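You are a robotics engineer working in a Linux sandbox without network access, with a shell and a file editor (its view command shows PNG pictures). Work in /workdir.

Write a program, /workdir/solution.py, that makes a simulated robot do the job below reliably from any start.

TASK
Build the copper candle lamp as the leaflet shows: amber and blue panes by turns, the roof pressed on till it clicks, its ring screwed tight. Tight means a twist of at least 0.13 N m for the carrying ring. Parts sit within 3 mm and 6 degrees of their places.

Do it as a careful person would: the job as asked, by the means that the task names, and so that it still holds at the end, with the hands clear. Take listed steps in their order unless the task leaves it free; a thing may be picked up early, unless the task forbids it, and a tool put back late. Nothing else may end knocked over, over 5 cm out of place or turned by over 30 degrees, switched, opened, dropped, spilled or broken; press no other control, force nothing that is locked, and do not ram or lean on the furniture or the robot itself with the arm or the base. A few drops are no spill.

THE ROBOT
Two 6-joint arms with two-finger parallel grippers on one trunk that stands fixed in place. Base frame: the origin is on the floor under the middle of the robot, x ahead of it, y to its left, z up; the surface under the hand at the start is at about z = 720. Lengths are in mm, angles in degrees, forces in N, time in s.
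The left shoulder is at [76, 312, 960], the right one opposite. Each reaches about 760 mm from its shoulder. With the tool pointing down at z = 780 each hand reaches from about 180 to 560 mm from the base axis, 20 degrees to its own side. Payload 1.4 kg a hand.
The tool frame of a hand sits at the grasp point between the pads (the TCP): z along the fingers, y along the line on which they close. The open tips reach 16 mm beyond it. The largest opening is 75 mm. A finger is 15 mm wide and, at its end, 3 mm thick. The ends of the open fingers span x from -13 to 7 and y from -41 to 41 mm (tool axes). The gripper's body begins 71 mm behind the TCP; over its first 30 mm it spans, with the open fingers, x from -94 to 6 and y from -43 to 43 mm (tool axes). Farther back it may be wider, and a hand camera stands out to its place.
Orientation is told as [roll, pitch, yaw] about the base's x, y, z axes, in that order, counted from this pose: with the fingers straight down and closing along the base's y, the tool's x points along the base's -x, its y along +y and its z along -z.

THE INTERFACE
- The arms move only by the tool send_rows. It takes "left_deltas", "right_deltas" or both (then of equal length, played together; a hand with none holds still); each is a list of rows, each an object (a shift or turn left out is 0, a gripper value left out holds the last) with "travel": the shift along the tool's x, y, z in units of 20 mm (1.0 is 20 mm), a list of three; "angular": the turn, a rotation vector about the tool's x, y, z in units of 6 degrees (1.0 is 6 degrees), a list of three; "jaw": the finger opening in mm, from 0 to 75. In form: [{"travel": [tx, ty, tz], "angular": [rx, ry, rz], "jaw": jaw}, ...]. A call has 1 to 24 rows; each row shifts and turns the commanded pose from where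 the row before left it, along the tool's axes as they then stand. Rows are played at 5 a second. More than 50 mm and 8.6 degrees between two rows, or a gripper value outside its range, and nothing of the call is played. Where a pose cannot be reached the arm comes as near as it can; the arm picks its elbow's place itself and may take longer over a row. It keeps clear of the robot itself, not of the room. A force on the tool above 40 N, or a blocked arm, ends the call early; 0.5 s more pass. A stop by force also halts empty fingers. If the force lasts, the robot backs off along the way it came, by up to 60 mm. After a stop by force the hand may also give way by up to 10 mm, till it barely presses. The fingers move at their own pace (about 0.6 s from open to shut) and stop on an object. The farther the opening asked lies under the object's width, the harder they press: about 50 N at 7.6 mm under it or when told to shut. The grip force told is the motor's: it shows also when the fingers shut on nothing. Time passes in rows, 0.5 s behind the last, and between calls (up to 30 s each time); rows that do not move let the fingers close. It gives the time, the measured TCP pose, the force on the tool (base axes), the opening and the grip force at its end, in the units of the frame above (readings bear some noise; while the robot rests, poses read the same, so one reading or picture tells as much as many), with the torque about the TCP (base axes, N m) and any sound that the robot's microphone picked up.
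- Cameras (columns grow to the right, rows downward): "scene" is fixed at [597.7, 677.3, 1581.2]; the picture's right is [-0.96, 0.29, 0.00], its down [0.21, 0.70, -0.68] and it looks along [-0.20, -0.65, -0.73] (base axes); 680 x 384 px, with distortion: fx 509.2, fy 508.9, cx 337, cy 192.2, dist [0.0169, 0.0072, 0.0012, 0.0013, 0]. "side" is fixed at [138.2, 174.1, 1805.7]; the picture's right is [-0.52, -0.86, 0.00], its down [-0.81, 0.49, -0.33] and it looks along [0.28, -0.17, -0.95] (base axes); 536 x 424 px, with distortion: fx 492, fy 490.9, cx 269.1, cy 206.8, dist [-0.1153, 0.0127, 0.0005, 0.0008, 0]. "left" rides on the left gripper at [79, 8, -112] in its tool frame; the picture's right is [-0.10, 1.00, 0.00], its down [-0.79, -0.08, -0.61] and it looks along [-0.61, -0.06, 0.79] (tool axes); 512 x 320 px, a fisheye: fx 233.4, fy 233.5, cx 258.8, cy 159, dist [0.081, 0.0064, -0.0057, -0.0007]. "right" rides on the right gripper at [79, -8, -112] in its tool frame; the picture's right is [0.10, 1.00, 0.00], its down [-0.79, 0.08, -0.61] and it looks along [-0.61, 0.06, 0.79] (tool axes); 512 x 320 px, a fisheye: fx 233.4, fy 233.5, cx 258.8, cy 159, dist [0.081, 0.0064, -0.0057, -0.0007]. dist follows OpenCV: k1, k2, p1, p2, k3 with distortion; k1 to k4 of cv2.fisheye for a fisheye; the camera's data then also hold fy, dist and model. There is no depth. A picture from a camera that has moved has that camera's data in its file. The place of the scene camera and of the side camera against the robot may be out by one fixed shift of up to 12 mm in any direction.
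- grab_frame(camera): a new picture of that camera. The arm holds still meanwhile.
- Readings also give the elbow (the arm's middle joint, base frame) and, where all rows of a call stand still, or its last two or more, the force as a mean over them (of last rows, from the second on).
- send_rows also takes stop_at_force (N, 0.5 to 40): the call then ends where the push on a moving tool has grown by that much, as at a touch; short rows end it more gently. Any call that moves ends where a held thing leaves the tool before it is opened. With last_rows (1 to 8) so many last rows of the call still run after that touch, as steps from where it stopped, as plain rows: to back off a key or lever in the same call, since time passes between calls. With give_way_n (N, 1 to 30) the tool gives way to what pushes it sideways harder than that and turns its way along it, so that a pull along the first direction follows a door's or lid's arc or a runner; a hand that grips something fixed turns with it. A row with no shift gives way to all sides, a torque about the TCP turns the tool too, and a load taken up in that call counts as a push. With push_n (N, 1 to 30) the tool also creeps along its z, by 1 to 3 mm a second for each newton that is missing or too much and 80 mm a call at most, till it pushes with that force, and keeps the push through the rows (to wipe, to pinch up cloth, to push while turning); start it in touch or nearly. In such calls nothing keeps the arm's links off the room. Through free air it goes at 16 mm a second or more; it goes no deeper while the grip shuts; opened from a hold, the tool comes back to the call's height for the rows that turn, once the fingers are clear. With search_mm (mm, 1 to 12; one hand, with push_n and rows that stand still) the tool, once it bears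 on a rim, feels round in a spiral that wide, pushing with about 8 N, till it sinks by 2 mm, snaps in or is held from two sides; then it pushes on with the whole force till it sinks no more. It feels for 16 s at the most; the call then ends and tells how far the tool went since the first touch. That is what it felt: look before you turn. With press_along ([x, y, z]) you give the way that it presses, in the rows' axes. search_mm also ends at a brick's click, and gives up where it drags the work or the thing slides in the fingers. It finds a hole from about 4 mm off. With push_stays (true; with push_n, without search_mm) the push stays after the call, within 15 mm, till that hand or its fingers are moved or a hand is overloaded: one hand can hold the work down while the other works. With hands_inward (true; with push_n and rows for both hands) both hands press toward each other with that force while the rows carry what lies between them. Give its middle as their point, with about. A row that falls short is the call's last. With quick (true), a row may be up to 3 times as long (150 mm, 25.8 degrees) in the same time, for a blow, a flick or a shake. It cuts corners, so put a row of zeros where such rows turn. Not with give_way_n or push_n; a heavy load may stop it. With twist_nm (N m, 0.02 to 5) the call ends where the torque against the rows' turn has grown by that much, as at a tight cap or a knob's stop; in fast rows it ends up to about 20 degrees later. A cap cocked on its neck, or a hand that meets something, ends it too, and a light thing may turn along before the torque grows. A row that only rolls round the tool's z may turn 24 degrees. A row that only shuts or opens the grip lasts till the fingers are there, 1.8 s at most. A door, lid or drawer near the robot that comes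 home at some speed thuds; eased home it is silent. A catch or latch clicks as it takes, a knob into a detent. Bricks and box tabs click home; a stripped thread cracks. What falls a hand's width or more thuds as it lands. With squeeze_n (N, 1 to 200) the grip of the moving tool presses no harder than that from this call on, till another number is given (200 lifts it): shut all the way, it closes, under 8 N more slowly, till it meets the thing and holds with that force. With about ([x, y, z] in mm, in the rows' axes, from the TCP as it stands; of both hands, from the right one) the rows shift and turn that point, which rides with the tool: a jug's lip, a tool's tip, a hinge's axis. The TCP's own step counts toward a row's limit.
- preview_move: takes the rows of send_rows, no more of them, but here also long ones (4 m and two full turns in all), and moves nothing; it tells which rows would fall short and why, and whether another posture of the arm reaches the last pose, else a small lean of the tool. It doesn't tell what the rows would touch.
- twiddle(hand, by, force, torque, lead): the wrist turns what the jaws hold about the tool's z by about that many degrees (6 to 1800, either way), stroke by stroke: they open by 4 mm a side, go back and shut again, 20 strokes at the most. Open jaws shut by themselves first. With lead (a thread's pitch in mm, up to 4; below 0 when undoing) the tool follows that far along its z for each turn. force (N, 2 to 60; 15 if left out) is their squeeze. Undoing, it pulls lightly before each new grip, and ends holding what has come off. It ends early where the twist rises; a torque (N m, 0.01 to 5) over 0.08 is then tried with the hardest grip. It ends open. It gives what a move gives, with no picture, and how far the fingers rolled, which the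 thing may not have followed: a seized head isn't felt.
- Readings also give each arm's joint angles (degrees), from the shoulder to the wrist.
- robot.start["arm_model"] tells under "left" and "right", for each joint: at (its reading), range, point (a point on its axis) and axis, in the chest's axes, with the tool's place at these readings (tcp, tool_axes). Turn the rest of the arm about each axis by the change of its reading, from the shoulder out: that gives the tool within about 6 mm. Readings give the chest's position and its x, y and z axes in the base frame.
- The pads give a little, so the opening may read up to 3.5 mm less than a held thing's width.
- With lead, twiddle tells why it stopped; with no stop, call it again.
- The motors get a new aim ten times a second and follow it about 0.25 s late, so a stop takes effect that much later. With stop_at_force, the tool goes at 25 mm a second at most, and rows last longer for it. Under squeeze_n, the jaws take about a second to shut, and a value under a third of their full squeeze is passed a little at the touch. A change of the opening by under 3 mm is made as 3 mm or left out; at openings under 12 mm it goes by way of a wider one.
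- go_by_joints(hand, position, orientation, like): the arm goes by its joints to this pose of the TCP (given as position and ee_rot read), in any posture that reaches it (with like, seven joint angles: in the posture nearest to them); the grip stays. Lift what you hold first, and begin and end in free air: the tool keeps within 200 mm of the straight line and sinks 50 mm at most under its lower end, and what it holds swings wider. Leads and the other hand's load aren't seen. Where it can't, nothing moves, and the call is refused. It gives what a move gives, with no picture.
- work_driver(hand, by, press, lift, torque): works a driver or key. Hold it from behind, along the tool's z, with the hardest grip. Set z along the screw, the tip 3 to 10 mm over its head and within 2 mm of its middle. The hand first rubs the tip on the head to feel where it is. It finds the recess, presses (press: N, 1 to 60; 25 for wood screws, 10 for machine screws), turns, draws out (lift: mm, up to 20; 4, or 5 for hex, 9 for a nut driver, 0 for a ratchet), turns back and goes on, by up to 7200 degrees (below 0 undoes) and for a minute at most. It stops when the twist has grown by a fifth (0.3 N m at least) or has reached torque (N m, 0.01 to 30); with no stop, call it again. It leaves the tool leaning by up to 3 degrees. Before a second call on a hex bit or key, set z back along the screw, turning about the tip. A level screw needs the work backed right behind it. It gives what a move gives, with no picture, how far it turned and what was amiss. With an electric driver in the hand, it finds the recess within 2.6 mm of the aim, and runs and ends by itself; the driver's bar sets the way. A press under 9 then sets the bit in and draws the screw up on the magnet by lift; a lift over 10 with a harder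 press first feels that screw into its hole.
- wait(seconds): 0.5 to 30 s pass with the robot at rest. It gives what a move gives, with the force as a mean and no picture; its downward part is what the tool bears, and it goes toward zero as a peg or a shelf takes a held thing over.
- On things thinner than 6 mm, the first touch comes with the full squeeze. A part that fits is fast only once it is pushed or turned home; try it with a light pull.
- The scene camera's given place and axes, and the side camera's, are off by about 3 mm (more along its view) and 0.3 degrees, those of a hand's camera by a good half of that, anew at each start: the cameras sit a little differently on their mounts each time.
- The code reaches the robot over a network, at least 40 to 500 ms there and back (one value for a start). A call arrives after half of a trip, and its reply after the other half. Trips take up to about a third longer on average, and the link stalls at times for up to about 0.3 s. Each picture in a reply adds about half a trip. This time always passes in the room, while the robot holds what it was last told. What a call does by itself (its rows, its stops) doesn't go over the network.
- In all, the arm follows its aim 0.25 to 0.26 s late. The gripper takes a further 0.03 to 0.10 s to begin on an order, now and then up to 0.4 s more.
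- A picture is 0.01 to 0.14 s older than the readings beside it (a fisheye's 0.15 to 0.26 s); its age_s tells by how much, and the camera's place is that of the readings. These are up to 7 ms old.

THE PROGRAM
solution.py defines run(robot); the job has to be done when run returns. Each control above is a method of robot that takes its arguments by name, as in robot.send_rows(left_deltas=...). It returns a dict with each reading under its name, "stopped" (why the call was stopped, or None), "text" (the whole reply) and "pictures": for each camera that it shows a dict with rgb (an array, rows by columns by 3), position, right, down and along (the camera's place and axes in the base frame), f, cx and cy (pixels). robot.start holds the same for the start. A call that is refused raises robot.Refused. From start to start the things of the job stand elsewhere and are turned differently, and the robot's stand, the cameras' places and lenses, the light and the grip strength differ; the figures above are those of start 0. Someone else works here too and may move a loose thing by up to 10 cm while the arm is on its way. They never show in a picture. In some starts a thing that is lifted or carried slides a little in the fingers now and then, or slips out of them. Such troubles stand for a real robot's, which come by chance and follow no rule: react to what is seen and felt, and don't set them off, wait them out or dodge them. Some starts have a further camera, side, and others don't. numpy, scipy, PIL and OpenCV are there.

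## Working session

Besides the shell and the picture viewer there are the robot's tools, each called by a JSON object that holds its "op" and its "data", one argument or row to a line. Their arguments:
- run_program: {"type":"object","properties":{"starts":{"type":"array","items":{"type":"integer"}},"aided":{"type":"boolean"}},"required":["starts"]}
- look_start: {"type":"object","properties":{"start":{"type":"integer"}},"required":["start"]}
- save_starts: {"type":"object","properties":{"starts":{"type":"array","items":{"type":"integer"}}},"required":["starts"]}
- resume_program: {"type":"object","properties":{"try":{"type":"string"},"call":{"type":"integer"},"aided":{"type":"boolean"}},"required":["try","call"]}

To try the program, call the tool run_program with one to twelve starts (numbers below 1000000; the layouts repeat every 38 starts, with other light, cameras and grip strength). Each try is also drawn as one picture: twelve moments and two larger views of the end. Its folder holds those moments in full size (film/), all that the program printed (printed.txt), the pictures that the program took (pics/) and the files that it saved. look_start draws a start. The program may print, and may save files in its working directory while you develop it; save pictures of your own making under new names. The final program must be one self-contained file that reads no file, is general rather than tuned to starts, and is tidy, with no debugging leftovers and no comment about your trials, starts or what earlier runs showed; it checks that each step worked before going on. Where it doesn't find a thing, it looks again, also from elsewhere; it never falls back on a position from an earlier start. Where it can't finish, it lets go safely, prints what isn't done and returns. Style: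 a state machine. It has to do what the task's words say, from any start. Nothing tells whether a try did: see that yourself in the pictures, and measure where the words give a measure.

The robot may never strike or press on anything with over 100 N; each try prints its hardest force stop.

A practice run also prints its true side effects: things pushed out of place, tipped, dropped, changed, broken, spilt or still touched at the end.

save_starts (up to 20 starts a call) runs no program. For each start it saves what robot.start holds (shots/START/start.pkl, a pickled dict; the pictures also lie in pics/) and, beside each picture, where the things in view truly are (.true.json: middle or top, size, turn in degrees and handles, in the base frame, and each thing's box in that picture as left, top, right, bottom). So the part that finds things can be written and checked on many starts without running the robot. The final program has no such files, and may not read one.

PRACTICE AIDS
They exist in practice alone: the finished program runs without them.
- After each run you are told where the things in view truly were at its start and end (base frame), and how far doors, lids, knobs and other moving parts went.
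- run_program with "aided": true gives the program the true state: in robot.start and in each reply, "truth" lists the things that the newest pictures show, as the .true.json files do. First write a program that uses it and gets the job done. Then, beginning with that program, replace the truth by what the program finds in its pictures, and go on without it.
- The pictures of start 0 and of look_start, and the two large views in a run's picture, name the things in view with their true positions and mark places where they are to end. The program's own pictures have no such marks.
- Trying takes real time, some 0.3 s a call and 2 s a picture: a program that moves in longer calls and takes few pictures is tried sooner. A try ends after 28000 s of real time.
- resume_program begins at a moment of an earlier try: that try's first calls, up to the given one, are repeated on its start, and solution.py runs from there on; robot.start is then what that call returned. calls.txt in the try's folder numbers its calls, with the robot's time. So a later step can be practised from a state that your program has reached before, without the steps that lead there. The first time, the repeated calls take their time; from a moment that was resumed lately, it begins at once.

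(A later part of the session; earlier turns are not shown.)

```bash
cd /workdir && cat src/a_geometry.py src/b_shapes.py
```

```text
"""Builds the copper candle lamp: frame, holder, candle, panes, roof, carrying ring.

The parts are found and measured by fitting their outlines to the hand cameras' pictures.
Every look at the frame also refines the arms' calibration.  Lengths are in mm, angles in
degrees; poses are 4 x 4 matrices in the base frame unless their name says otherwise.
"""
import collections
import copy
import itertools
import re

import cv2
import numpy as np
from scipy.spatial.distance import cdist
from scipy.spatial.transform import Rotation

TABLE = 720.0
UP = np.array([0.0, 0.0, 1.0])


class Trouble(Exception):
    """A step did not go as it should."""


class Lost(Trouble):
    """A thing is not where it was thought to be."""

    def __init__(self, name):
        super().__init__(f"the {name} is not where it was")
        self.name = name


class Awkward(Trouble):
    """A part has to be set down and taken anew."""


# ---------------------------------------------------------------- geometry

def pose(rotation=None, at=(0, 0, 0)):
    matrix = np.eye(4)
    if rotation is not None:
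        matrix[:3, :3] = rotation
    matrix[:3, 3] = at
    return matrix


def shift(x=0.0, y=0.0, z=0.0):
    return pose(at=(x, y, z))


def turn(x=0.0, y=0.0, z=0.0):
    return pose(cv2.Rodrigues(np.radians([float(x), float(y), float(z)]))[0])


def inverse(matrix):
    return pose(matrix[:3, :3].T, -matrix[:3, :3].T @ matrix[:3, 3])


def apply(matrix, points):
    return np.asarray(points, float) @ matrix[:3, :3].T + matrix[:3, 3]


def turn_vector(matrix):
    return Rotation.from_matrix(matrix[:3, :3]).as_rotvec(degrees=True)


def turn_about(point, vector):
    return shift(*point) @ turn(*vector) @ shift(*-np.asarray(point, float))


def gap(a, b):
    """Distance and angle between two poses."""
    cosine = (np.sum(a[:3, :3] * b[:3, :3]) - 1) / 2
    return np.linalg.norm(a[:3, 3] - b[:3, 3]), np.degrees(np.arccos(np.clip(cosine, -1, 1)))


def between(a, b, share):
    rotation = a @ turn(*turn_vector(inverse(a) @ b) * share)
    return pose(rotation[:3, :3], a[:3, 3] + share * (b[:3, 3] - a[:3, 3]))


def bearing(vector):
    return np.degrees(np.arctan2(vector[1], vector[0]))


def tilt(matrix):
    return np.degrees(np.arccos(np.clip(matrix[2, 2], -1, 1)))


def wrap(angle, period=360.0):
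    return (angle + period / 2) % period - period / 2


def unit(vector):
    return vector / (np.linalg.norm(vector, axis=-1, keepdims=True) + 1e-9)


def ramp(value, zero, one):
    return np.clip((value - zero) / (one - zero), 0, 1)


def tool_pose(at, yaw, lean):
    """Fingers down, then leant so that they point toward the bearing yaw."""
    return shift(*at) @ turn(z=yaw) @ turn(y=180 - lean)


# ---------------------------------------------------------------- arm kinematics

SHOULDER = {"left": np.array([60.0, 300.0, 960.0]), "right": np.array([60.0, -300.0, 960.0])}
SHOULDER_OFFSET, UPPER_ARM, FOREARM, FOREARM_BEND, WRIST_LINK = 20.0, 264.0, 252.25, 13.76, 74.0
WRIST_IN_TOOL = np.array([-44.0, 0.0, -166.3])
HEADING_PLAY = 0.13
JOINT_LOW = np.array([-148.0, -88.0, 24.0, -88.0, -88.0, -118.0])
JOINT_HIGH = np.array([148.0, 118.0, 175.0, 88.0, 88.0, 118.0])


def arm_chain(side, joints):
    """Shoulder, elbow and both wrist points, and the tool's pose."""
    heading, upper, elbow, pitch, sideways, roll = np.radians(joints)
    out = np.array([np.cos(heading), np.sin(heading), 0.0])
    across = np.array([-out[1], out[0], 0.0])
    slope = upper + elbow + pitch
    angles = np.array([np.pi / 2, upper, upper + elbow - np.radians(FOREARM_BEND), slope])
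    ways = np.outer(np.sin(angles), out) + np.outer(np.cos(angles), UP)
    lengths = np.array([[SHOULDER_OFFSET], [UPPER_ARM], [FOREARM], [WRIST_LINK]])
    points = SHOULDER[side] + np.cumsum(lengths * ways, axis=0)
    z = np.cos(sideways) * ways[3] + np.sin(sideways) * across
    x0 = np.cos(slope) * out - np.sin(slope) * UP
    y0 = np.cos(sideways) * across - np.sin(sideways) * ways[3]
    axes = np.array([np.cos(roll) * x0 + np.sin(roll) * y0, np.cos(roll) * y0 - np.sin(roll) * x0, z]).T
    return points, pose(axes, points[3] - axes @ WRIST_IN_TOOL)


def forward(side, joints):
    return arm_chain(side, joints)[1]


def solve_joints(side, tool):
    """Joint angles for a tool pose; a pose out of reach gives a straight elbow."""
    wrist = apply(tool, WRIST_IN_TOOL) - SHOULDER[side]
    heading = np.arctan2(wrist[1], wrist[0])
    out = np.array([np.cos(heading), np.sin(heading), 0.0])
    across = np.array([-out[1], out[0], 0.0])
    x, z = tool[:3, 0], tool[:3, 2]
    slope = np.arctan2(z @ out, z[2]) % (2 * np.pi)
    sideways = np.arcsin(np.clip(z @ across, -1, 1))
    far = wrist @ out - SHOULDER_OFFSET - WRIST_LINK * np.sin(slope)
    high = wrist[2] - WRIST_LINK * np.cos(slope)
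    span = np.hypot(far, high)
    cosine = (UPPER_ARM ** 2 + span ** 2 - FOREARM ** 2) / (2 * UPPER_ARM * span)
    upper = np.arctan2(far, high) - np.arccos(np.clip(cosine, -1, 1))
    fore = np.arctan2(far - UPPER_ARM * np.sin(upper), high - UPPER_ARM * np.cos(upper))
    elbow = fore - upper + np.radians(FOREARM_BEND)
    x0 = np.cos(slope) * out - np.sin(slope) * UP
    y0 = np.cos(sideways) * across - np.sin(sideways) * (np.sin(slope) * out + np.cos(slope) * UP)
    return np.degrees([heading, upper, elbow, slope - upper - elbow, sideways, np.arctan2(x @ y0, x @ x0)])


def joint_margin(joints):
    return min((joints - JOINT_LOW).min(), (JOINT_HIGH - joints).min())


def sag(joints):
    """How far the wrist joints yield under the hand's own weight."""
    slope, sideways = np.radians([joints[1:4].sum(), joints[4]])
    return np.array([0, 0, 0, 1.1 * np.sin(slope), -1.0 * np.sin(sideways), 0])


def read_pose(reply, side):
    axes = Rotation.from_euler("xyz", reply[side + "_ee_rot"], degrees=True).as_matrix()
    return pose(axes @ np.diag([-1.0, 1.0, -1.0]), reply[side + "_position"])


def picture_pose(picture):
    u, _, vt = np.linalg.svd(np.array([picture["right"], picture["down"], picture["along"]]).T)
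    return pose(u @ vt, picture["position"])


class Calibration:
    """Kalman filter over each arm's joint offsets and camera mount, and the frame's place."""

    ARM_SPREAD = [0.5, 0.7, 0.7, 2.8, 0.7, 2.6, 0.2, 0.2, 0.2, 1.2, 1.2, 1.5]
    ARM_NOISE = [0.2, 0.2, 0.2, 0.9, 0.9, 0.9]
    FIRST = {"left": 0, "right": 12}
    PLACE = slice(24, 27)

    def __init__(self, start):
        self.state, self.known = np.zeros(27), set()
        self.covariance = np.diag(np.square(self.ARM_SPREAD * 2 + [100.0] * 3))
        self.given_mount = {side: inverse(read_pose(start, side)) @ picture_pose(start["pictures"][side])
                            for side in SHOULDER}

    def errors(self, side, state=None):
        return (self.state if state is None else state)[self.FIRST[side]:][:12]

    def tool(self, side, joints, state=None):
        return forward(side, joints + self.errors(side, state)[:6] + sag(joints))

    def joints_for(self, side, tool):
        joints = solve_joints(side, tool) - self.errors(side)[:6]
        return joints - sag(joints)

    def mount(self, side, state=None):
        errors = self.errors(side, state)
        return shift(*errors[9:]) @ self.given_mount[side] @ turn(*errors[6:9])

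    def frame(self, state=None):
        x, y, yaw = (self.state if state is None else state)[self.PLACE]
        return shift(x, y, TABLE) @ turn(z=yaw)

    def loosen_frame(self, spread, new_pose=None):
        self.covariance[self.PLACE, self.PLACE] += np.eye(3) * spread ** 2
        if new_pose is not None:
            self.state[self.PLACE] = new_pose[0, 3], new_pose[1, 3], bearing(new_pose[:3, 0])

    def learn(self, view, sighting):
        """Takes in a free fit of the frame; tells whether it agreed with what is known."""
        seen = inverse(view.camera) @ sighting.pose
        seen = seen @ turn(z=60 * round((self.state[26] - bearing(sighting.pose[:3, 0])) / 60))
        middle = FRAME.centre

        def misfit(state):
            placed = self.tool(view.side, view.joints, state) @ self.mount(view.side, state) @ seen
            frame = self.frame(state)
            return np.r_[turn_vector(placed @ inverse(frame)), apply(placed, middle) - apply(frame, middle)]

        lever = np.eye(6)
        lever[3:, :3] = np.cross(np.eye(3), apply(sighting.pose, middle) - view.tool[:3, 3]).T * np.pi / 180
        noise = sighting.covariance + lever @ np.diag(np.square(self.ARM_NOISE)) @ lever.T
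        state = self.state
        for _ in range(2):
            residual = misfit(state)
            slope = np.array([misfit(state + step) - residual for step in np.eye(27) * 1e-3]).T * 1e3
            surprise = residual + slope @ (self.state - state)
            weight = np.linalg.inv(slope @ self.covariance @ slope.T + noise)
            gain = self.covariance @ slope.T @ weight
            state = self.state - gain @ surprise
        if surprise @ weight @ surprise > 40:
            return False
        self.state = state
        self.known.add(view.side)
        self.covariance -= gain @ slope @ self.covariance
        return True


# ---------------------------------------------------------------- colours

def hue_saturation_value(image):
    return cv2.split(cv2.cvtColor(np.ascontiguousarray(image, np.float32), cv2.COLOR_RGB2HSV))


def copper(image):
    hue, saturation, value = hue_saturation_value(image)
    hue = wrap(hue)
    return ramp(hue, -8, 2) * ramp(hue, 29, 23) * ramp(saturation, 0.2, 0.4) * ramp(value, 0.05, 0.12)


def brass(image):
    hue, saturation, value = hue_saturation_value(image)
    return ramp(hue, 26, 34) * ramp(hue, 62, 54) * ramp(saturation, 0.3, 0.55) * ramp(value, 0.05, 0.12)


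def wax(image):
    red, green, blue_ = np.moveaxis(image, -1, 0) + 0.02
    yellow = np.log((red + 2 * green) / (3 * blue_))
    likeness = ramp(yellow, 0.015, 0.1) + ramp(green, 1.06, 1.25) * ramp(yellow, -0.02, 0.03)
    return np.minimum(likeness, 1) * ramp(yellow, 0.36, 0.26) * ramp(green, 0.5, 0.65) * ramp(red / green, 1.3, 1.2)


def wax_or_white(image):
    _, saturation, value = hue_saturation_value(image)
    return 0.6 * wax(image) + 0.4 * ramp(saturation, 0.4, 0.25) * ramp(value, 0.4, 1.3)


def warmth(image):
    return np.log((image[..., 0] + 0.03) / (image[..., 2] + 0.03))


def amber(image):
    return ramp(warmth(image), 0.48, 0.72)


def blue(image):
    return ramp(warmth(image), -0.1, -0.45)


def yellowish(image):
    return ramp(image[..., 1] - image[..., 2], -0.6, 0.6) * 2


def bluish(image):
    return -yellowish(image)


def gripper_black(image):
    _, saturation, value = hue_saturation_value(image)
    return ramp(value, 0.62, 0.45) * np.maximum(ramp(saturation, 0.4, 0.3), ramp(value, 0.12, 0.05))


EDGE_COLOURS = {wax: wax_or_white, amber: yellowish, blue: bluish}


# ---------------------------------------------------------------- shapes of the parts

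def disc(radius, z, corners=24):
    angles = np.arange(corners) * 2 * np.pi / corners
    return np.c_[radius * np.cos(angles), radius * np.sin(angles), np.full(corners, z)]


def lathed(*profile):
    return np.vstack([disc(radius, z) for radius, z in profile])


def hexagonal(*profile):
    return np.vstack([disc(apothem / np.cos(np.pi / 6), z, 6) for apothem, z in profile])


def lattice(xs, ys, zs):
    return np.array(list(itertools.product(xs, ys, zs)), float)


def cylinder(radius, low, high, x=0.0, y=0.0):
    return [x, y, (low + high) / 2, 0, 0, (high - low) / 2, radius]


def block(xs, ys, zs):
    return [*np.mean([xs, ys, zs], axis=1), *np.ptp([xs, ys, zs], axis=1) / 2, 0]


def solid_distances(local, solids):
    """Signed distances of points (solid, point, xyz) to boxes with rounded upright edges."""
    beyond = np.abs(local - solids[:, None, :3]) - solids[:, None, 3:6]
    x, y, z = beyond[..., 0], beyond[..., 1], beyond[..., 2]
    flat = np.hypot(np.maximum(x, 0), np.maximum(y, 0)) + np.minimum(np.maximum(x, y), 0) - solids[:, None, 6]
    return np.hypot(np.maximum(flat, 0), np.maximum(z, 0)) + np.minimum(np.maximum(flat, z), 0)


class Shape:
    """A part as convex pieces (for its outline) and as solids (for keeping clear of it).

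    rests are the ways in which it can lie on the table, each with its period in yaw.
    core are points inside it; halo are points in the free air beside it.
    twins are the turns that leave it as it is.
    """

    def __init__(self, colour, pieces, solids, rests=(), core=(UP,), halo=(UP,), twins=(np.eye(4),)):
        self.colour, self.pieces, self.solids, self.rests, self.twins = colour, pieces, np.array(solids, float), rests, twins
        self.edge_colour, self.any_edge = EDGE_COLOURS.get(colour, colour), 0.4 if colour is wax else 0
        self.core, self.halo = np.vstack(core), np.vstack(halo)
        corners = np.vstack(pieces)
        self.centre = (corners.min(0) + corners.max(0)) / 2
        self.height = corners[:, 2].max()
        self.hull = corners[np.unique(np.round(corners / 6), axis=0, return_index=True)[1]]


POST_RADIUS, POST_TOP, SLOT_APOTHEM, FLOOR_HEIGHT = 60.4, 119.7, 53.6, 20.0
HOLDER_HEIGHT, CANDLE_HEIGHT, KNOB_TOP, STUD_TOP = 46.0, 56.0, 82.6, 91.0
EYE_CENTRE, EYE_RADIUS, EYE_WIRE, COLLAR_HEIGHT = 30.2, 16.1, 2.9, 11.6
PANE_WIDTH, PANE_HEIGHT, RACK_FLOOR, RACK_TOP = 53.0, 98.0, 8.0, 24.0
HOLDER_SEAT, CANDLE_SEAT, PANE_SEAT, ROOF_SEAT, RING_SEAT, THREAD_START = 13.0, 41.0, 20.0, 111.0, 195.0, 198.0
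STANDING = np.eye(4)
SPINS = [turn(z=yaw) for yaw in range(0, 360, 3)]


def frame_shape():
    section = [(66.5, 0), (61.2, 9.2), (54.2, 5.2), (54.2, -5.2), (61.2, -9.2)]
    post = np.array([(x, y, z) for x, y in section for z in (5, POST_TOP)])
    pieces = [hexagonal((68, 0), (68, 3.8), (58.5, 16)), hexagonal((55.7, 1), (55.7, 32))]
    pieces += [apply(turn(z=60 * k), post) for k in range(6)]
    solids = [cylinder(76, 0, 12), cylinder(65, 0, 32)]
    solids += [cylinder(9, 0, POST_TOP, x, y) for x, y, _ in disc(POST_RADIUS, 0, 6)]
    core = [disc(POST_RADIUS, z, 6) for z in (48, 72, 96, 112)] + [disc(60, 8, 12), disc(25, 16, 6)]
    halo = [disc(92, 0, 18)] + [apply(turn(z=30), disc(64, z, 6)) for z in (96, 112)]
    return Shape(copper, pieces, solids, [(STANDING, 60)], core, halo)


def roof_shape():
    pieces = [hexagonal((60.6, 0), (60.6, 10)), hexagonal((69, 9.5), (69, 10.7), (46.7, 22.7)),
              hexagonal((46.7, 10), (46.7, 34.5), (34, 51.1), (7.8, 65.1)), lathed((13.8, 50), (13.8, KNOB_TOP))]
    solids = [cylinder(78, 0, 14), cylinder(62, 0, 24), cylinder(51, 0, 42), cylinder(35, 0, 56),
              cylinder(14, 0, KNOB_TOP), cylinder(3, 0, STUD_TOP)]
    core = [disc(70, 10, 6), disc(58, 16, 12), disc(40, 32, 6), disc(20, 48, 6), disc(4, 72, 3)]
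    halo = [apply(turn(z=30), disc(79, 10, 6)), disc(90, 10, 18)]
    return Shape(copper, pieces, solids, [(STANDING, 60)], core, halo)


def holder_shape():
    pieces = [lathed((19, 0), (19, 7), (6.5, 13)), lathed((6.5, 7), (6.5, 25)), lathed((15, 23.5), (15, HOLDER_HEIGHT))]
    lying = shift(z=19) @ turn(x=96)
    core = [disc(13, 4, 6), disc(10, 28, 4), disc(11, 40, 6)]
    return Shape(brass, pieces, [cylinder(19, 0, 12), cylinder(15, 0, HOLDER_HEIGHT)], [(STANDING, 1), (lying, 360)],
                 core, [disc(30, 0, 10), disc(26, 44, 10), disc(1, 60, 2)], SPINS)


def candle_shape():
    lying = shift(z=11) @ turn(x=90)
    core = [disc(5, z, 4) for z in (8, 20, 32, 48)]
    halo = [disc(20, z, 8) for z in (0, 28, 56)] + [disc(1, 76, 2)]
    return Shape(wax, [lathed((11, 0), (11, CANDLE_HEIGHT))], [cylinder(11, 0, 61)], [(STANDING, 1), (lying, 180)],
                 core, halo, SPINS)


def ring_shape():
    def circle(radius, corners):
        return apply(shift(z=EYE_CENTRE) @ turn(x=90), disc(radius, 0, corners))

    wire = apply(shift(x=EYE_RADIUS) @ turn(x=90), disc(EYE_WIRE, 0, 10))
    link = np.vstack([wire, apply(turn(z=20), wire)])
    pieces = [lathed((10.7, 0), (10.7, COLLAR_HEIGHT))]
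    pieces += [apply(shift(z=EYE_CENTRE) @ turn(x=90) @ turn(z=20 * k), link) for k in range(18)]
    solids = [cylinder(11, 0, COLLAR_HEIGHT), block((-19, 19), (-3, 3), (COLLAR_HEIGHT, 50))]
    lying = shift(z=13) @ turn(x=102.5)
    core = [circle(EYE_RADIUS, 12), disc(6, 3, 4), disc(6, 9, 4)]
    halo = [circle(5, 6), circle(27, 12)[:7], lattice((-19, 19), (0,), (0, 6)), lattice((-6, 6), (0,), (-10,))]
    return Shape(brass, pieces, solids, [(lying, 360), (STANDING, 180)], core, halo, [STANDING, turn(z=180)])


def pane_shape(colour):
    half = PANE_WIDTH / 2
    sheet = lattice((-1.5, 1.5), (-half, half), (0, PANE_HEIGHT))
    lying = shift(z=1.5) @ turn(y=90)
    core = [lattice((0,), (-23, 0, 23), (4, 26, 49, 72, 94))]
    halo = [lattice((0,), (-31, 31), (4, 26, 49, 72, 94)), lattice((0,), (-23, 0, 23), (-5, 103))]
    twins = [turn_about((0, 0, PANE_HEIGHT / 2), axis) for axis in np.vstack([np.zeros(3), np.eye(3) * 180])]
    shape = Shape(colour, [sheet], [block((-1.5, 1.5), (-half, half), (0, PANE_HEIGHT))], [(lying, 180)], core, halo, twins)
    shape.hull = lattice((0,), np.linspace(-half, half, 5), np.linspace(0, PANE_HEIGHT, 6))
    return shape


FRAME, ROOF, HOLDER, CANDLE, RING = frame_shape(), roof_shape(), holder_shape(), candle_shape(), ring_shape()
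ROOFED_FRAME = Shape(copper, FRAME.pieces + [piece + ROOF_SEAT * UP for piece in ROOF.pieces],
                     np.vstack([FRAME.solids, ROOF.solids + np.eye(7)[2] * ROOF_SEAT]), FRAME.rests,
                     [FRAME.core, ROOF.core + ROOF_SEAT * UP], [disc(92, 0, 18), ROOF.halo + ROOF_SEAT * UP])
PANE = {"amber": pane_shape(amber), "blue": pane_shape(blue)}
RACK = Shape(None, [lattice((-70, 70), (-85, 85), (0, RACK_TOP))], [block((-70, 70), (-85, 85), (0, RACK_TOP))])
RACK_SLOTS = {f"{colour} pane {row + 2}": shift(50 * row, 43 * side * (1 if row else -1), RACK_FLOOR)
              for colour, side in (("amber", -1), ("blue", 1)) for row in (-1, 0, 1)}


def filled_rack_shape(slots):
    """The rack is recognised by the blue panes in it."""
    sheet = lattice((-1.5, 1.5), (-PANE_WIDTH / 2, PANE_WIDTH / 2), (RACK_TOP - RACK_FLOOR, PANE_HEIGHT))
    core = lattice((0,), (-21, 0, 21), (24, 48, 72, 90))
    halo = np.vstack([lattice((0,), (-33, 33), (24, 48, 72, 90)), lattice((0,), (-21, 0, 21), (106,))])
    pieces, cores, halos = ([apply(slot, points) for slot in slots] for points in (sheet, core, halo))
    return Shape(blue, pieces, [], [(STANDING, 360)], cores, halos)


SHAPES = {"frame": FRAME, "roof": ROOF, "holder": HOLDER, "candle": CANDLE, "ring": RING, "rack": RACK,
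          **{name: PANE[name.split()[0]] for name in RACK_SLOTS}}
```

```bash
cd /workdir && cat src/c_vision.py
```

```text
# ---------------------------------------------------------------- seeing

EDGE_BIAS = 0.3
ON_TABLE = (0.4, 0.4, 15, 15, 15, 1.6)
FREE = (8, 8, 8, 30, 30, 30)


def sample(image, pixels, border=cv2.BORDER_REPLICATE):
    pixels = pixels.astype(np.float32)
    return cv2.remap(image, pixels[..., 0], pixels[..., 1], cv2.INTER_LINEAR, borderMode=border)


def local_grey(rgb):
    """The colour that the grey table has in each part of a picture."""
    small = cv2.resize(rgb, None, fx=0.25, fy=0.25, interpolation=cv2.INTER_AREA).astype(np.float32) + 1
    top = small.max(2)
    pale = (top > 80) & (top < 245) & (np.ptp(small, axis=2) < 0.35 * top)
    usual = np.median(small[pale], axis=0) if pale.sum() > 200 else np.full(3, 150, np.float32)
    grey = usual
    for tolerance, blur in ((0.2, 14), (0.12, 8), (0.07, 6), (0.05, 5)):
        ratio = np.log(small / grey)
        weight = pale * np.exp(-(np.ptp(ratio, axis=2) / tolerance) ** 2 - (ratio.mean(2) / 0.25) ** 2)
        sums = cv2.GaussianBlur(np.dstack([small * weight[..., None], weight]), (0, 0), blur)
        grey = (sums[..., :3] + 0.02 * grey) / (sums[..., 3:] + 0.02)
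    brightness = grey.mean(2, keepdims=True) / usual.mean()
    return cv2.resize(grey * np.clip(brightness, 0.85, 1.25) / brightness, rgb.shape[1::-1])


class View:
    """A hand camera's picture, scaled so that the grey table is 1 in each colour."""

    def __init__(self, side, picture, calibration, play=0.0):
        self.side, self.calibration = side, calibration
        self.focal = np.array([picture["f"], picture["fy"]])
        self.middle = np.array([picture["cx"], picture["cy"]])
        self.distortion = picture["dist"]
        self.joints = solve_joints(side, picture_pose(picture) @ inverse(calibration.given_mount[side]))
        self.joints[0] -= play
        self.image = picture["rgb"].astype(np.float32) / local_grey(picture["rgb"])
        self.unhidden = 1 - cv2.dilate(cv2.medianBlur(gripper_black(self.image), 5), np.ones((3, 3)))

    @property
    def tool(self):
        return self.calibration.tool(self.side, self.joints)

    @property
    def camera(self):
        return self.tool @ self.calibration.mount(self.side)

    def pixels(self, local):
        """Where points given in the camera's own frame show in the picture."""
        radius = np.hypot(local[..., 0], local[..., 1]) + 1e-9
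        angle = np.minimum(np.arctan2(radius, local[..., 2]), 1.4)
        bent = angle * (1 + angle ** 2 * np.polyval(self.distortion[::-1], angle ** 2))
        return local[..., :2] * (bent / radius)[..., None] * self.focal + self.middle

    def without(self, things):
        """The same view, with the places where these things show counted as hidden."""
        mask, to_camera = np.zeros(self.unhidden.shape, np.uint8), inverse(self.camera)
        for thing in things:
            for piece in thing.shape.pieces:
                hull = cv2.convexHull(self.pixels(apply(to_camera @ thing.pose, piece)).astype(np.float32))
                cv2.fillConvexPoly(mask, np.round(hull).astype(np.int32), 1)
        view = copy.copy(self)
        view.unhidden = self.unhidden * (1 - cv2.dilate(mask, np.ones((5, 5))))
        return view

    def shown(self, pixels):
        """How far pixels lie in the picture and clear of the gripper."""
        return sample(self.unhidden, pixels.reshape(-1, 1, 2), cv2.BORDER_CONSTANT)[:, 0]


def silhouette(pieces, step=2.5, focal=466.0):
    """Points on the outline of convex pieces (camera frame), and the outline's direction there."""
    axis = unit(np.vstack(pieces).mean(0))
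    right = unit(np.cross([0, 1, 0], axis))
    facing = np.array([right, np.cross(axis, right), axis]).T

    def flatten(points):
        local = points @ facing
        return np.clip(focal * local[:, :2] / np.maximum(local[:, 2:], 5), -1200, 1200)

    flats = [flatten(piece) for piece in pieces]
    corner = np.vstack(flats).min(0) - 8
    mask = np.zeros((np.vstack(flats).max(0) + 9 - corner).astype(int)[::-1], np.uint8)
    starts, ends = [], []
    for piece, flat in zip(pieces, flats):
        order = cv2.convexHull(flat.astype(np.float32), returnPoints=False)[:, 0]
        cv2.fillConvexPoly(mask, np.round((flat[order] - corner) * 16).astype(np.int32), 1, shift=4)
        starts.append(piece[order])
        ends.append(piece[np.roll(order, -1)])
    starts, ends = np.vstack(starts), np.vstack(ends)
    sides = flatten(ends) - flatten(starts)
    run = np.r_[0, np.cumsum(np.linalg.norm(sides, axis=1))]
    marks = np.arange(step, run[-1], 2 * step)
    side = np.searchsorted(run, marks) - 1
    share = ((marks - run[side]) / np.diff(run)[side])[:, None]
    points = starts[side] + share * (ends - starts)[side]
    outward = unit(sides[side])[:, ::-1] * [1, -1]
    outer = np.ones(len(points), bool)
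    for away in (2, 5):
        column, row = np.round(flatten(points) + away * outward - corner).astype(int).T
        outer &= mask[row, column] == 0
    return points[outer], unit(ends - starts)[side][outer]


def nearest_edges(view, shape, pixels, normals, reach):
    """Offsets along the normals to where the shape's colour ends, and how distinct those edges are."""
    offsets = np.arange(-reach - 2.5, reach + 2.6, 0.5)
    line = pixels[:, None] + offsets[:, None] * normals[:, None]
    along = (normals[:, ::-1] * [1, -1])[:, None]
    profile = (2 * sample(view.image, line) + sample(view.image, line + along) + sample(view.image, line - along)) / 4
    share = shape.edge_colour(profile)
    slope = np.linalg.norm(profile[:, 6:-4] - profile[:, 4:-6], axis=2)
    offsets = offsets[5:-5]
    score = slope * np.clip(share[:, 1:-9] - share[:, 10:], shape.any_edge, 1) * (1 - gripper_black(profile[:, 10:]))
    score *= np.exp(-0.5 * (offsets / (0.9 * reach)) ** 2)
    rows, peak = np.arange(len(pixels))[:, None], score.argmax(1)
    for _ in range(3):
        peak = np.clip(peak, 1, len(offsets) - 2)
        before, at, after = slope[rows, peak[:, None] + [-1, 0, 1]].T
        summit = offsets[peak] + 0.5 * np.clip(0.5 * (before - after) / np.minimum(before - 2 * at + after, -1e-6), -1, 1)
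        peak = peak + np.argmax([before, at, after], axis=0) - 1
    return summit + EDGE_BIAS, ramp(score.max(1), 0.01, 0.04)


class Sighting:
    """A shape's pose, fitted to its outline in one view, starting from a guess.

    spread tells how sure the guess is: turns about and shifts along the given axes.
    support counts the outline's points that lie on an edge, match is their share of the visible ones,
    and shown is the share of the outline that is visible.
    """

    def __init__(self, view, shape, guess, spread, reaches=(6, 4, 3, 2, 2), axes=STANDING):
        self.view, self.shape, self.pose = view, shape, guess
        self.match = self.shown = self.support = 0.0
        both = np.kron(np.eye(2), axes[:3, :3])
        prior = both @ np.diag(np.array(spread, float) ** -2) @ both.T
        self.covariance = np.linalg.inv(prior)
        camera, centre, change = view.camera, apply(guess, shape.centre), np.zeros(6)
        for reach in reaches:
            local = inverse(camera) @ self.pose
            points, ways = silhouette([apply(local, piece) for piece in shape.pieces])
            if len(points) < 8:
                return
            pixels = view.pixels(points)
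            flow = np.stack([view.pixels(points + step) - pixels for step in np.eye(3) * 0.01], axis=2) * 100
            normals = unit(np.einsum("nij,nj->ni", flow, ways))[:, ::-1] * [1, -1]
            offsets, distinct = nearest_edges(view, shape, pixels, normals, reach)
            shown = view.shown(pixels + 3 * normals) * view.shown(pixels - normals)
            push = np.einsum("ni,nij->nj", normals, flow) @ camera[:3, :3].T
            slope = np.c_[np.cross(apply(camera, points) - centre - change[3:], push) * np.pi / 180, push]
            step = np.zeros(6)
            for scale in np.maximum(0.5, reach / np.array([2, 4, 6, 8])):
                weight = distinct * shown / (1 + ((offsets - slope @ step) / scale) ** 2) ** 2 / max(scale, 0.7) ** 2
                information = slope.T @ (slope * weight[:, None]) + prior
                step = np.linalg.solve(information, slope.T @ (weight * offsets) - prior @ change)
            change += step
            self.pose = shift(*change[3:]) @ turn_about(centre, change[:3]) @ guess
        self.covariance = np.linalg.inv(information)
        self.pixels, self.on_edge = pixels, distinct * shown * (np.abs(offsets - slope @ step) < 1)
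        self.shown, self.support = shown.mean(), self.on_edge.sum()
        self.match = self.support / (shown.sum() + 5)


def colour_field(views, colour):
    """A function that tells, for rows of points, in what share of the views each has a colour."""
    maps = [(view, inverse(view.camera), np.dstack([colour(view.image) * view.unhidden, view.unhidden])) for view in views]

    def field(points):
        sums = sum(sample(image, view.pixels(apply(to_camera, points)), cv2.BORDER_CONSTANT) for view, to_camera, image in maps)
        return (sums[..., 0] + 0.05) / (sums[..., 1] + 0.2)
    return field


def propose(field, shape, rests, low, high, step, count, allowed=None):
    """The resting poses between two corners of the table that best fill a shape with its colour."""
    pad, layer_height, layers = int(130 / step), 6.0, {}
    xs, ys = (np.arange(a - pad * step, b + pad * step, step) for a, b in zip(low, high))
    floor = np.stack(np.meshgrid(xs, ys, [TABLE], indexing="ij"), axis=-1)[:, :, 0]

    def filled(points):
        total = 0
        for i, j, k in np.round(points / [step, step, layer_height]).astype(int):
            if k not in layers:
                layers[k] = field(floor + UP * k * layer_height)
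            total = total + layers[k][pad + i:len(xs) - pad + i, pad + j:len(ys) - pad + j]
        return total / len(points)

    poses = [shift(*-apply(turn(z=yaw) @ rest, shape.centre)[:2]) @ turn(z=yaw) @ rest
             for rest, period in rests for yaw in range(0, period, 10)]
    scores = np.array([filled(apply(each, shape.core)) - filled(apply(each, shape.halo)) for each in poses])
    spots = floor[pad:-pad, pad:-pad]
    best, which = scores.max(0), scores.argmax(0)
    if allowed:
        best[~allowed(spots.reshape(-1, 3)).reshape(best.shape)] = 0
    found = []
    while len(found) < count and best.max() > 0.08:
        cell = np.unravel_index(best.argmax(), best.shape)
        found.append((best[cell], shift(*spots[cell]) @ poses[which[cell]]))
        best[np.linalg.norm(spots - spots[cell], axis=2) < 20] = 0
    return found


def propose_askew(field, shape, low, high, count):
    """Like propose, but among all poses over the table: random ones are bettered in ever smaller steps."""
    random = np.random.default_rng(0)
    points = np.vstack([shape.core, shape.halo]) - shape.centre

    def filled(turns, centres):
        placed = points @ turns.transpose(0, 2, 1) + centres[:, None]
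        inside, beside = np.split(field(placed), [len(shape.core)], axis=1)
        return inside.mean(1) - beside.mean(1) - ramp(placed[:, :len(shape.core), 2].min(1), TABLE, TABLE - 20)

    centres = random.uniform([*low, TABLE], [*high, TABLE + 130], (20000, 3))
    centres = centres[np.argsort(-field(centres[:, None])[:, 0])[:600]]
    turns, tries = Rotation.random(len(centres), random).as_matrix(), 16
    for step, keep in zip(np.geomspace(14, 0.5, 40), np.geomspace(600, 12, 40).astype(int)):
        noise = random.normal(0, step, (len(centres), tries, 6)) * np.linspace(0, 1, tries)[:, None]
        changes = Rotation.from_rotvec(2.5 * noise[..., :3].reshape(-1, 3), degrees=True).as_matrix()
        turns, centres = changes @ turns.repeat(tries, 0), (centres[:, None] + noise[..., 3:]).reshape(-1, 3)
        scores = filled(turns, centres)
        best = np.arange(0, len(scores), tries) + scores.reshape(-1, tries).argmax(1)
        best = best[np.argsort(-scores[best])[:keep]]
        turns, centres, scores = turns[best], centres[best], scores[best]
    return [(score, pose(axes, centre) @ shift(*-shape.centre)) for score, axes, centre in zip(scores[:count], turns, centres)]
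```

```bash
cd /workdir && cat src/d_motion.py
```

```text
# ---------------------------------------------------------------- keeping clear

FINGER_EDGE = [(16, -8), (8, -15), (0, -22), (-10, -30), (-20, -40), (-30, -52), (-40, -70), (-50, -94)]
FINGER = np.array([(x, y, z) for z, back in FINGER_EDGE for y in (0, 3 + 0.28 * (16 - z))
                   for x in np.linspace(back, 6, int((6 - back) / 11) + 2)])
HAND_BODY = np.vstack([np.c_[lattice(np.linspace(-78, -10, 4), np.linspace(-30, 30, 4), (-80,)), np.full(16, 18)],
                       [(-44, 0, -115, 32), (-44, 0, -145, 32), (10, 0, -110, 22), (45, 0, -115, 22),
                        (80, -10, -120, 24), (80, 10, -120, 24)]])
OPEN = 75.0
TRAIL = 2.0
WRIST_GUARD = 27.0
TRUNK = [block((-500, 160), (-450, 450), (850, 895)), block((-500, 130), (-450, 450), (0, 895))]
BODY_GUARD = [block((-500, 176), (-450, 450), (850, 900))] + [cylinder(70, 900, 1040, x, y) for x, y, _ in SHOULDER.values()]


def hand_spheres(tool, opening, load=None):
    """Centres and radii of spheres that cover a hand and its load."""
    finger = FINGER + [0, opening / 2, 0]
    bare = np.vstack([finger, finger * [1, -1, 1]] + ([apply(load.place, load.shape.hull)] if load else []))
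    return apply(tool, np.vstack([HAND_BODY[:, :3], bare])), np.r_[HAND_BODY[:, 3], np.zeros(len(bare))]


def spheres_apart(one, other):
    """The gap between two sets of spheres; all but the fingers are to keep some room to spare."""
    sizes = one[1][:, None] + other[1]
    return (cdist(one[0], other[0]) - sizes - 12 * (sizes > 0)).min()


def solids_gauge(groups):
    """A function that gives each point's distance to the nearest of some (pose, solids) groups."""
    frames = np.array([inverse(where) for where, solids in groups for _ in solids])
    solids = np.vstack([solids for _, solids in groups])
    turns, shifts = frames[:, :3, :3].transpose(0, 2, 1), frames[:, None, :3, 3]
    return lambda points: solid_distances(points @ turns + shifts, solids).min(0)


def settled(shape, where):
    """The nearest pose in which a shape rests on the table."""
    rests = [rest @ turn(z=yaw) for rest, _ in shape.rests for yaw in (0, 180)]
    rest = max(rests, key=lambda rest: rest[2, :3] @ where[2, :3])
    turned = (where @ inverse(rest))[:2, :2]
    level = turn(z=np.degrees(np.arctan2(turned[1, 0] - turned[0, 1], turned.trace()))) @ rest
    return shift(*(apply(where, shape.centre) - apply(level, shape.centre))[:2], TABLE) @ level


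class Thing:
    """A shape at a place, which counts from the thing that it sits in, if any."""

    def __init__(self, shape, place, parent=None):
        self.shape, self.place, self.parent = shape, place, parent

    @property
    def pose(self):
        return self.parent.pose @ self.place if self.parent else self.place

    @pose.setter
    def pose(self, where):
        self.place = inverse(self.parent.pose) @ where if self.parent else where

    @property
    def centre(self):
        return apply(self.pose, self.shape.centre)

    @property
    def lying(self):
        return tilt(self.pose) > 45


class Room:
    """What is known to stand on the table, and the bounds of the space that is known to be free."""

    def __init__(self):
        self.things, self.missing = {}, set()
        self.right, self.left, self.front, self.back = -305.0, 400.0, 360.0, 560.0
        self.top = TABLE + POST_TOP + 10

    def widen_to_things(self):
        for thing in self.things.values():
            outline = apply(thing.pose, thing.shape.hull)
            self.right = min(self.right, thing.centre[1] - 85, outline[:, 1].min() - 15)
            self.left = max(self.left, outline[:, 1].max() + 80)
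            self.back = max(self.back, outline[:, 0].max())
        self.top = TABLE

    def gauge(self, ignore=()):
        """A function that gives each point's distance to the nearest obstacle."""
        fixed = TRUNK + [block((170, 2000), (-2000, self.right), (0, 2000)), block((180, 2000), (self.left, 2000), (0, TABLE + 160))]
        if "table" not in ignore:
            fixed.append(block((170, 2000), (-2000, 2000), (0, self.top)))
        leaflet = shift(self.back, 0, TABLE) @ turn(y=33)
        groups = [(np.eye(4), fixed), (leaflet, [block((0, 500), (-2000, 2000), (-50, 340))])]
        groups += [(thing.pose, thing.shape.solids) for name, thing in self.things.items() if name not in ignore]
        return solids_gauge(groups)


class Arm:
    """One arm, commanded in calibrated poses.

    The first joint has play: play is how far its motor stands ahead of the arm, lead how far it is aimed ahead.
    mishaps are the poses at which something went wrong lately.
    """

    def __init__(self, job, side):
        self.job, self.side = job, side
        self.held = self.held_name = self.held_width = None
        self.play = self.lead = 0.0
        self.aim_joints, self.mishaps = self.joints, []

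    def reading(self, name):
        return self.job.reply[f"{self.side}_{name}"]

    @property
    def joints(self):
        joints = solve_joints(self.side, read_pose(self.job.reply, self.side))
        joints[0] -= self.play
        return joints

    @property
    def pose(self):
        return self.job.calibration.tool(self.side, self.joints)

    @property
    def aim(self):
        return self.job.calibration.tool(self.side, self.aim_joints)

    @property
    def other(self):
        return self.job.arms["left" if self.side == "right" else "right"]

    def joints_for(self, tool):
        return self.job.calibration.joints_for(self.side, tool)

    def margin(self, *tools):
        return min(joint_margin(self.joints_for(tool)) for tool in tools)

    def spheres(self, joints, opening, load=None):
        """Centres and radii of spheres that cover the arm, its hand and the load."""
        links, tool = arm_chain(self.side, joints + self.job.calibration.errors(self.side)[:6] + sag(joints))
        links = np.vstack([np.linspace(links[0], links[1], 5)[2:], np.linspace(links[1], links[2], 8)[1:], links[3:]])
        centres, radii = hand_spheres(tool, opening, load)
        return np.vstack([links, centres]), np.r_[np.full(len(links), 34.0), radii]

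    def gauge(self, opening=None, load=None, ignore=(), alone=False):
        """A function that gives the free space round the arm at given joint angles; alone, the other arm is parked.

        The robot keeps its wrists well apart and its hands off its body, so these count with more room.
        """
        opening = self.reading("opening") if opening is None else opening
        distances, guard, other = self.job.room.gauge(ignore), solids_gauge([(np.eye(4), BODY_GUARD)]), self.other
        centres, radii = other.spheres(other.joints_for(other.parking) if alone else other.joints, OPEN, other.held)
        keep = (radii > 0) | (np.arange(len(radii)) % 5 == 0)
        centres, radii = centres[keep], radii[keep]
        hand, hand_sizes = hand_spheres(np.eye(4), opening)

        def free_space(joints):
            points, sizes = self.spheres(joints, opening, load)
            to_arm = cdist(points, centres) - radii - sizes[:, None] - 15
            to_wrists = to_arm - WRIST_GUARD * (radii > 30) - WRIST_GUARD * (sizes > 30)[:, None]
            to_body = guard(apply(forward(self.side, joints), hand)) - hand_sizes
            return min((distances(points) - sizes).min(), to_arm.min(), max(min(to_wrists.min(), to_body.min()), 0))
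        return free_space

    def shuns(self, tool):
        """How near a pose is to that of a mishap, from 0 to 1."""
        return max((ramp(sum(gap(tool, mishap)), 45, 15) for mishap in self.mishaps), default=0)

    # -- moving

    def resume(self):
        """Lets the next move count from where the arm is instead of where it was aimed."""
        self.aim_joints, self.lead = self.joints, self.play

    def follow(self, path, **options):
        """Plays a list of joint angles, one row each; returns why it stopped, if it did."""
        for first in range(0, len(path), 24):
            motors = [self.aim_joints + np.eye(6)[0] * self.lead]
            for joints in path[first:first + 24]:
                if abs(joints[0] - self.aim_joints[0]) > 0.01:
                    self.lead = np.copysign(HEADING_PLAY, joints[0] - self.aim_joints[0])
                self.aim_joints = joints
                motors.append(joints + np.eye(6)[0] * self.lead)
            tools = [forward(self.side, joints) for joints in motors]
            steps = [inverse(a) @ b for a, b in zip(tools, tools[1:])]
            rows = [{"travel": list(step[:3, 3] / 20), "angular": list(turn_vector(step) / 6)} for step in steps]
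            stopped = self.send(rows, [joints[0] for joints in motors], **options)
            if stopped:
                return stopped
        return None

    def send(self, rows, headings=(), **options):
        heading, self.play = self.joints[0], 0.0
        self.job.reply = self.job.robot.send_rows(**{self.side + "_deltas": rows}, **options)
        self.job.sounds.update(re.findall("[a-z]+", self.job.reply.get("heard") or ""))
        stopped = self.job.reply["stopped"] or next((key for key in self.job.reply if "out of reach" in key), None)
        motor = self.joints[0]
        for passed in [] if stopped else [each for each in headings if abs(each - motor) > 0.5]:
            heading = np.clip(heading, passed - HEADING_PLAY, passed + HEADING_PLAY)
        self.play = np.clip(motor - heading, -HEADING_PLAY, HEADING_PLAY)
        if stopped:
            self.resume()
            self.other.resume()
        self.check_hold()
        return stopped

    def glide(self, *goals, speed=60.0, spin=25.0, rest=0, **options):
        """Moves on straight lines from the last aim through the goals."""
        path, last = [], self.aim
        for goal in goals:
            length, angle = gap(last, goal)
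            count = int(np.ceil(max(5 * length / speed, 5 * angle / spin, 1)))
            path += [self.joints_for(between(last, goal, (k + 1) / count)) for k in range(count)]
            last = goal
        if min(joint_margin(joints) for joints in path) < min(0, joint_margin(self.aim_joints)) - 1.5:
            raise Trouble(f"the {self.side} arm can't reach along its line")
        return self.follow(path + path[-1:] * rest, **options)

    def stretch(self, a, b, step, angle):
        """Joint angles from a to b, with the hand's points at most a step apart."""
        ends = [forward(self.side, a + share * (b - a)) for share in np.linspace(0, 1, 7)]
        length, turned = np.max([gap(p, q) for p, q in zip(ends, ends[1:])], axis=0) * 6.3
        count = int(np.ceil(max(length / step, turned / angle, 1)))
        return [a + (b - a) * (k + 1) / count for k in range(count)]

    def route(self, goal, free_space, wanted=22.0):
        """Corner points (joint angles) of a free way to the goal: straight, or up and over."""
        start, end = self.joints, self.joints_for(goal)
        ends = [(forward(self.side, joints), free_space(joints) - 1.5) for joints in (start, end)]
        shunned, verdicts = max(0.3, self.shuns(self.pose), self.shuns(goal)) + 0.1, {}

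        def free(joints):
            tool = forward(self.side, joints)
            needed = min(wanted, *(room + 0.1 * max(sum(gap(tool, at)) - 15, 0) for at, room in ends))
            return free_space(joints) >= needed and self.shuns(tool) < shunned

        def passable(a, b):
            key = (tuple(a), tuple(b))
            if key not in verdicts:
                steps = self.stretch(a, b, 10, 4)
                verdicts[key] = all(free(joints) for joints in steps[::4] + steps)
            return verdicts[key]

        def corners(joints):
            tool = forward(self.side, joints)
            inward = unit((SHOULDER[self.side] - tool[:3, 3]) * [1, 1, 0])
            moves = [up * UP + back * inward + aside * np.cross(UP, inward) for up in (30, 70, 120, 180, 240)
                     for back in (0, 40, 90, 150) for aside in (0, -70, 70)]
            found = [solve_joints(self.side, shift(*move) @ tool) for move in moves]
            return [joints] + [each for each in found if joint_margin(each) > 1.5]

        def length(way):
            return sum(np.linalg.norm((b - a) * [1, 1, 1, 0.5, 0.5, 0.3]) + 3 * np.any(a != b) for a, b in zip(way, way[1:]))

        if passable(start, end):
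            return [start, end]
        ways = sorted(([start, a, b, end] for a in corners(start) for b in corners(end)), key=length)
        neutral = np.array([-25.0 * np.sign(SHOULDER[self.side][1]), 0, 85, 70, 0, 0])
        ways = ways[:600] + [[start, a, neutral, b, end] for _, a, b, _ in ways[:600]]
        for way in ways:
            legs = list(zip(way, way[1:]))
            if all(passable(a, b) for a, b in legs[:1] + legs[:0:-1]):
                return way
        raise Trouble(f"the {self.side} arm finds no free way")

    def travel(self, goal, ignore=()):
        """Goes to a pose by a free way."""
        way = self.route(goal, self.gauge(load=self.held, ignore=ignore))
        step, angle = (22, 6) if self.held else (32, 7.5)
        path = [joints for a, b in zip(way, way[1:]) for joints in self.stretch(a, b, step, angle)]
        self.resume()
        if self.follow(path + path[-1:]):
            raise Trouble(f"the {self.side} arm was stopped on its way")

    @property
    def parking(self):
        """Where the hand is out of the other's way, as far out as the room allows."""
        at = np.array([290, 370 if self.side == "left" else max(self.job.room.right + 80, -350), 1030])
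        return tool_pose(at, bearing(at - SHOULDER[self.side]), 10)

    @property
    def parked(self):
        return gap(self.pose, self.parking)[0] < 25

    def park(self):
        if not self.parked:
            self.travel(self.parking)

    def press(self, force, rows=2, **options):
        """Pushes straight down; with search_mm it feels round for the way in."""
        self.send([{}] * rows, push_n=force, press_along=list(-self.pose[2, :3]), **options)
        self.resume()

    def nudge(self, move, speed=45.0):
        """Makes a move (base frame); a short one counts from the aim, which friction holds off the hand."""
        short = gap(move @ self.pose, self.pose)[0] < 10
        if self.glide(between(self.aim, move @ self.aim, 0.7) if short else shift(z=-TRAIL) @ move @ self.pose, speed=speed, rest=2):
            raise Trouble(f"the {self.side} arm was stopped")

    def twist(self, axis, angle, step, **options):
        """Turns clockwise about an upright axis while pressing lightly down; tells how far it went."""
        self.resume()
        start = self.pose
        path = [self.joints_for(turn_about(axis, (0, 0, -each)) @ start) for each in np.arange(step, angle + 0.1, step)]
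        self.follow(path, push_n=4, press_along=list(-start[2, :3]), **options)
        self.resume()
        return -turn_vector(self.pose @ inverse(start))[2]

    # -- gripping

    def jaws(self, opening, squeeze=200):
        self.send([{"jaw": float(opening)}], squeeze_n=squeeze)
        return self.reading("opening")

    def close_on(self, handling):
        """Shuts the fingers; tells whether they stopped at the part's width."""
        return -min(5, handling.width / 2) < self.jaws(0, handling.squeeze) - handling.width < 3

    def hold(self, name, where):
        self.held = Thing(SHAPES[name], inverse(self.pose) @ where, self)
        self.held_name, self.held_width = name, self.reading("opening")

    def release(self, by=10):
        self.held = self.held_name = None
        self.jaws(min(self.reading("opening") + by, OPEN))
        self.resume()

    def check_hold(self):
        """Notices a part that has left the fingers, and records it as missing below the hand."""
        if self.held and self.reading("opening") < max(self.held_width - 6, self.held_width / 2):
            name, room = self.held_name, self.job.room
            room.things[name] = Thing(self.held.shape, settled(self.held.shape, self.held.pose))
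            room.missing.add(name)
            self.held = self.held_name = None
            raise Trouble(f"the {name} has slipped out of the fingers")

    # -- looking

    def look(self):
        picture = self.job.robot.grab_frame(camera=self.side)["pictures"][self.side]
        return View(self.side, picture, self.job.calibration, self.play)

    def viewpoints(self, target, distance, yaws=range(-90, 91, 15), leans=(0, 10, 20, 30, 40), ignore=()):
        """Free poses from which the camera sees a point beside the fingers; yaws count from the arm's own line."""
        free_space = self.gauge(load=self.held, ignore=ignore)
        line = bearing(target - SHOULDER[self.side])
        in_tool = self.job.calibration.mount(self.side)[:3, 3] + distance * np.array([-0.35, 0.0, 0.937])
        tools = [tool_pose(target, line + yaw, lean) @ shift(*-in_tool) for yaw, lean in itertools.product(yaws, leans)]
        return [tool for tool in tools if self.margin(tool) > 3 and free_space(self.joints_for(tool)) > 20 and not self.shuns(tool)]
```

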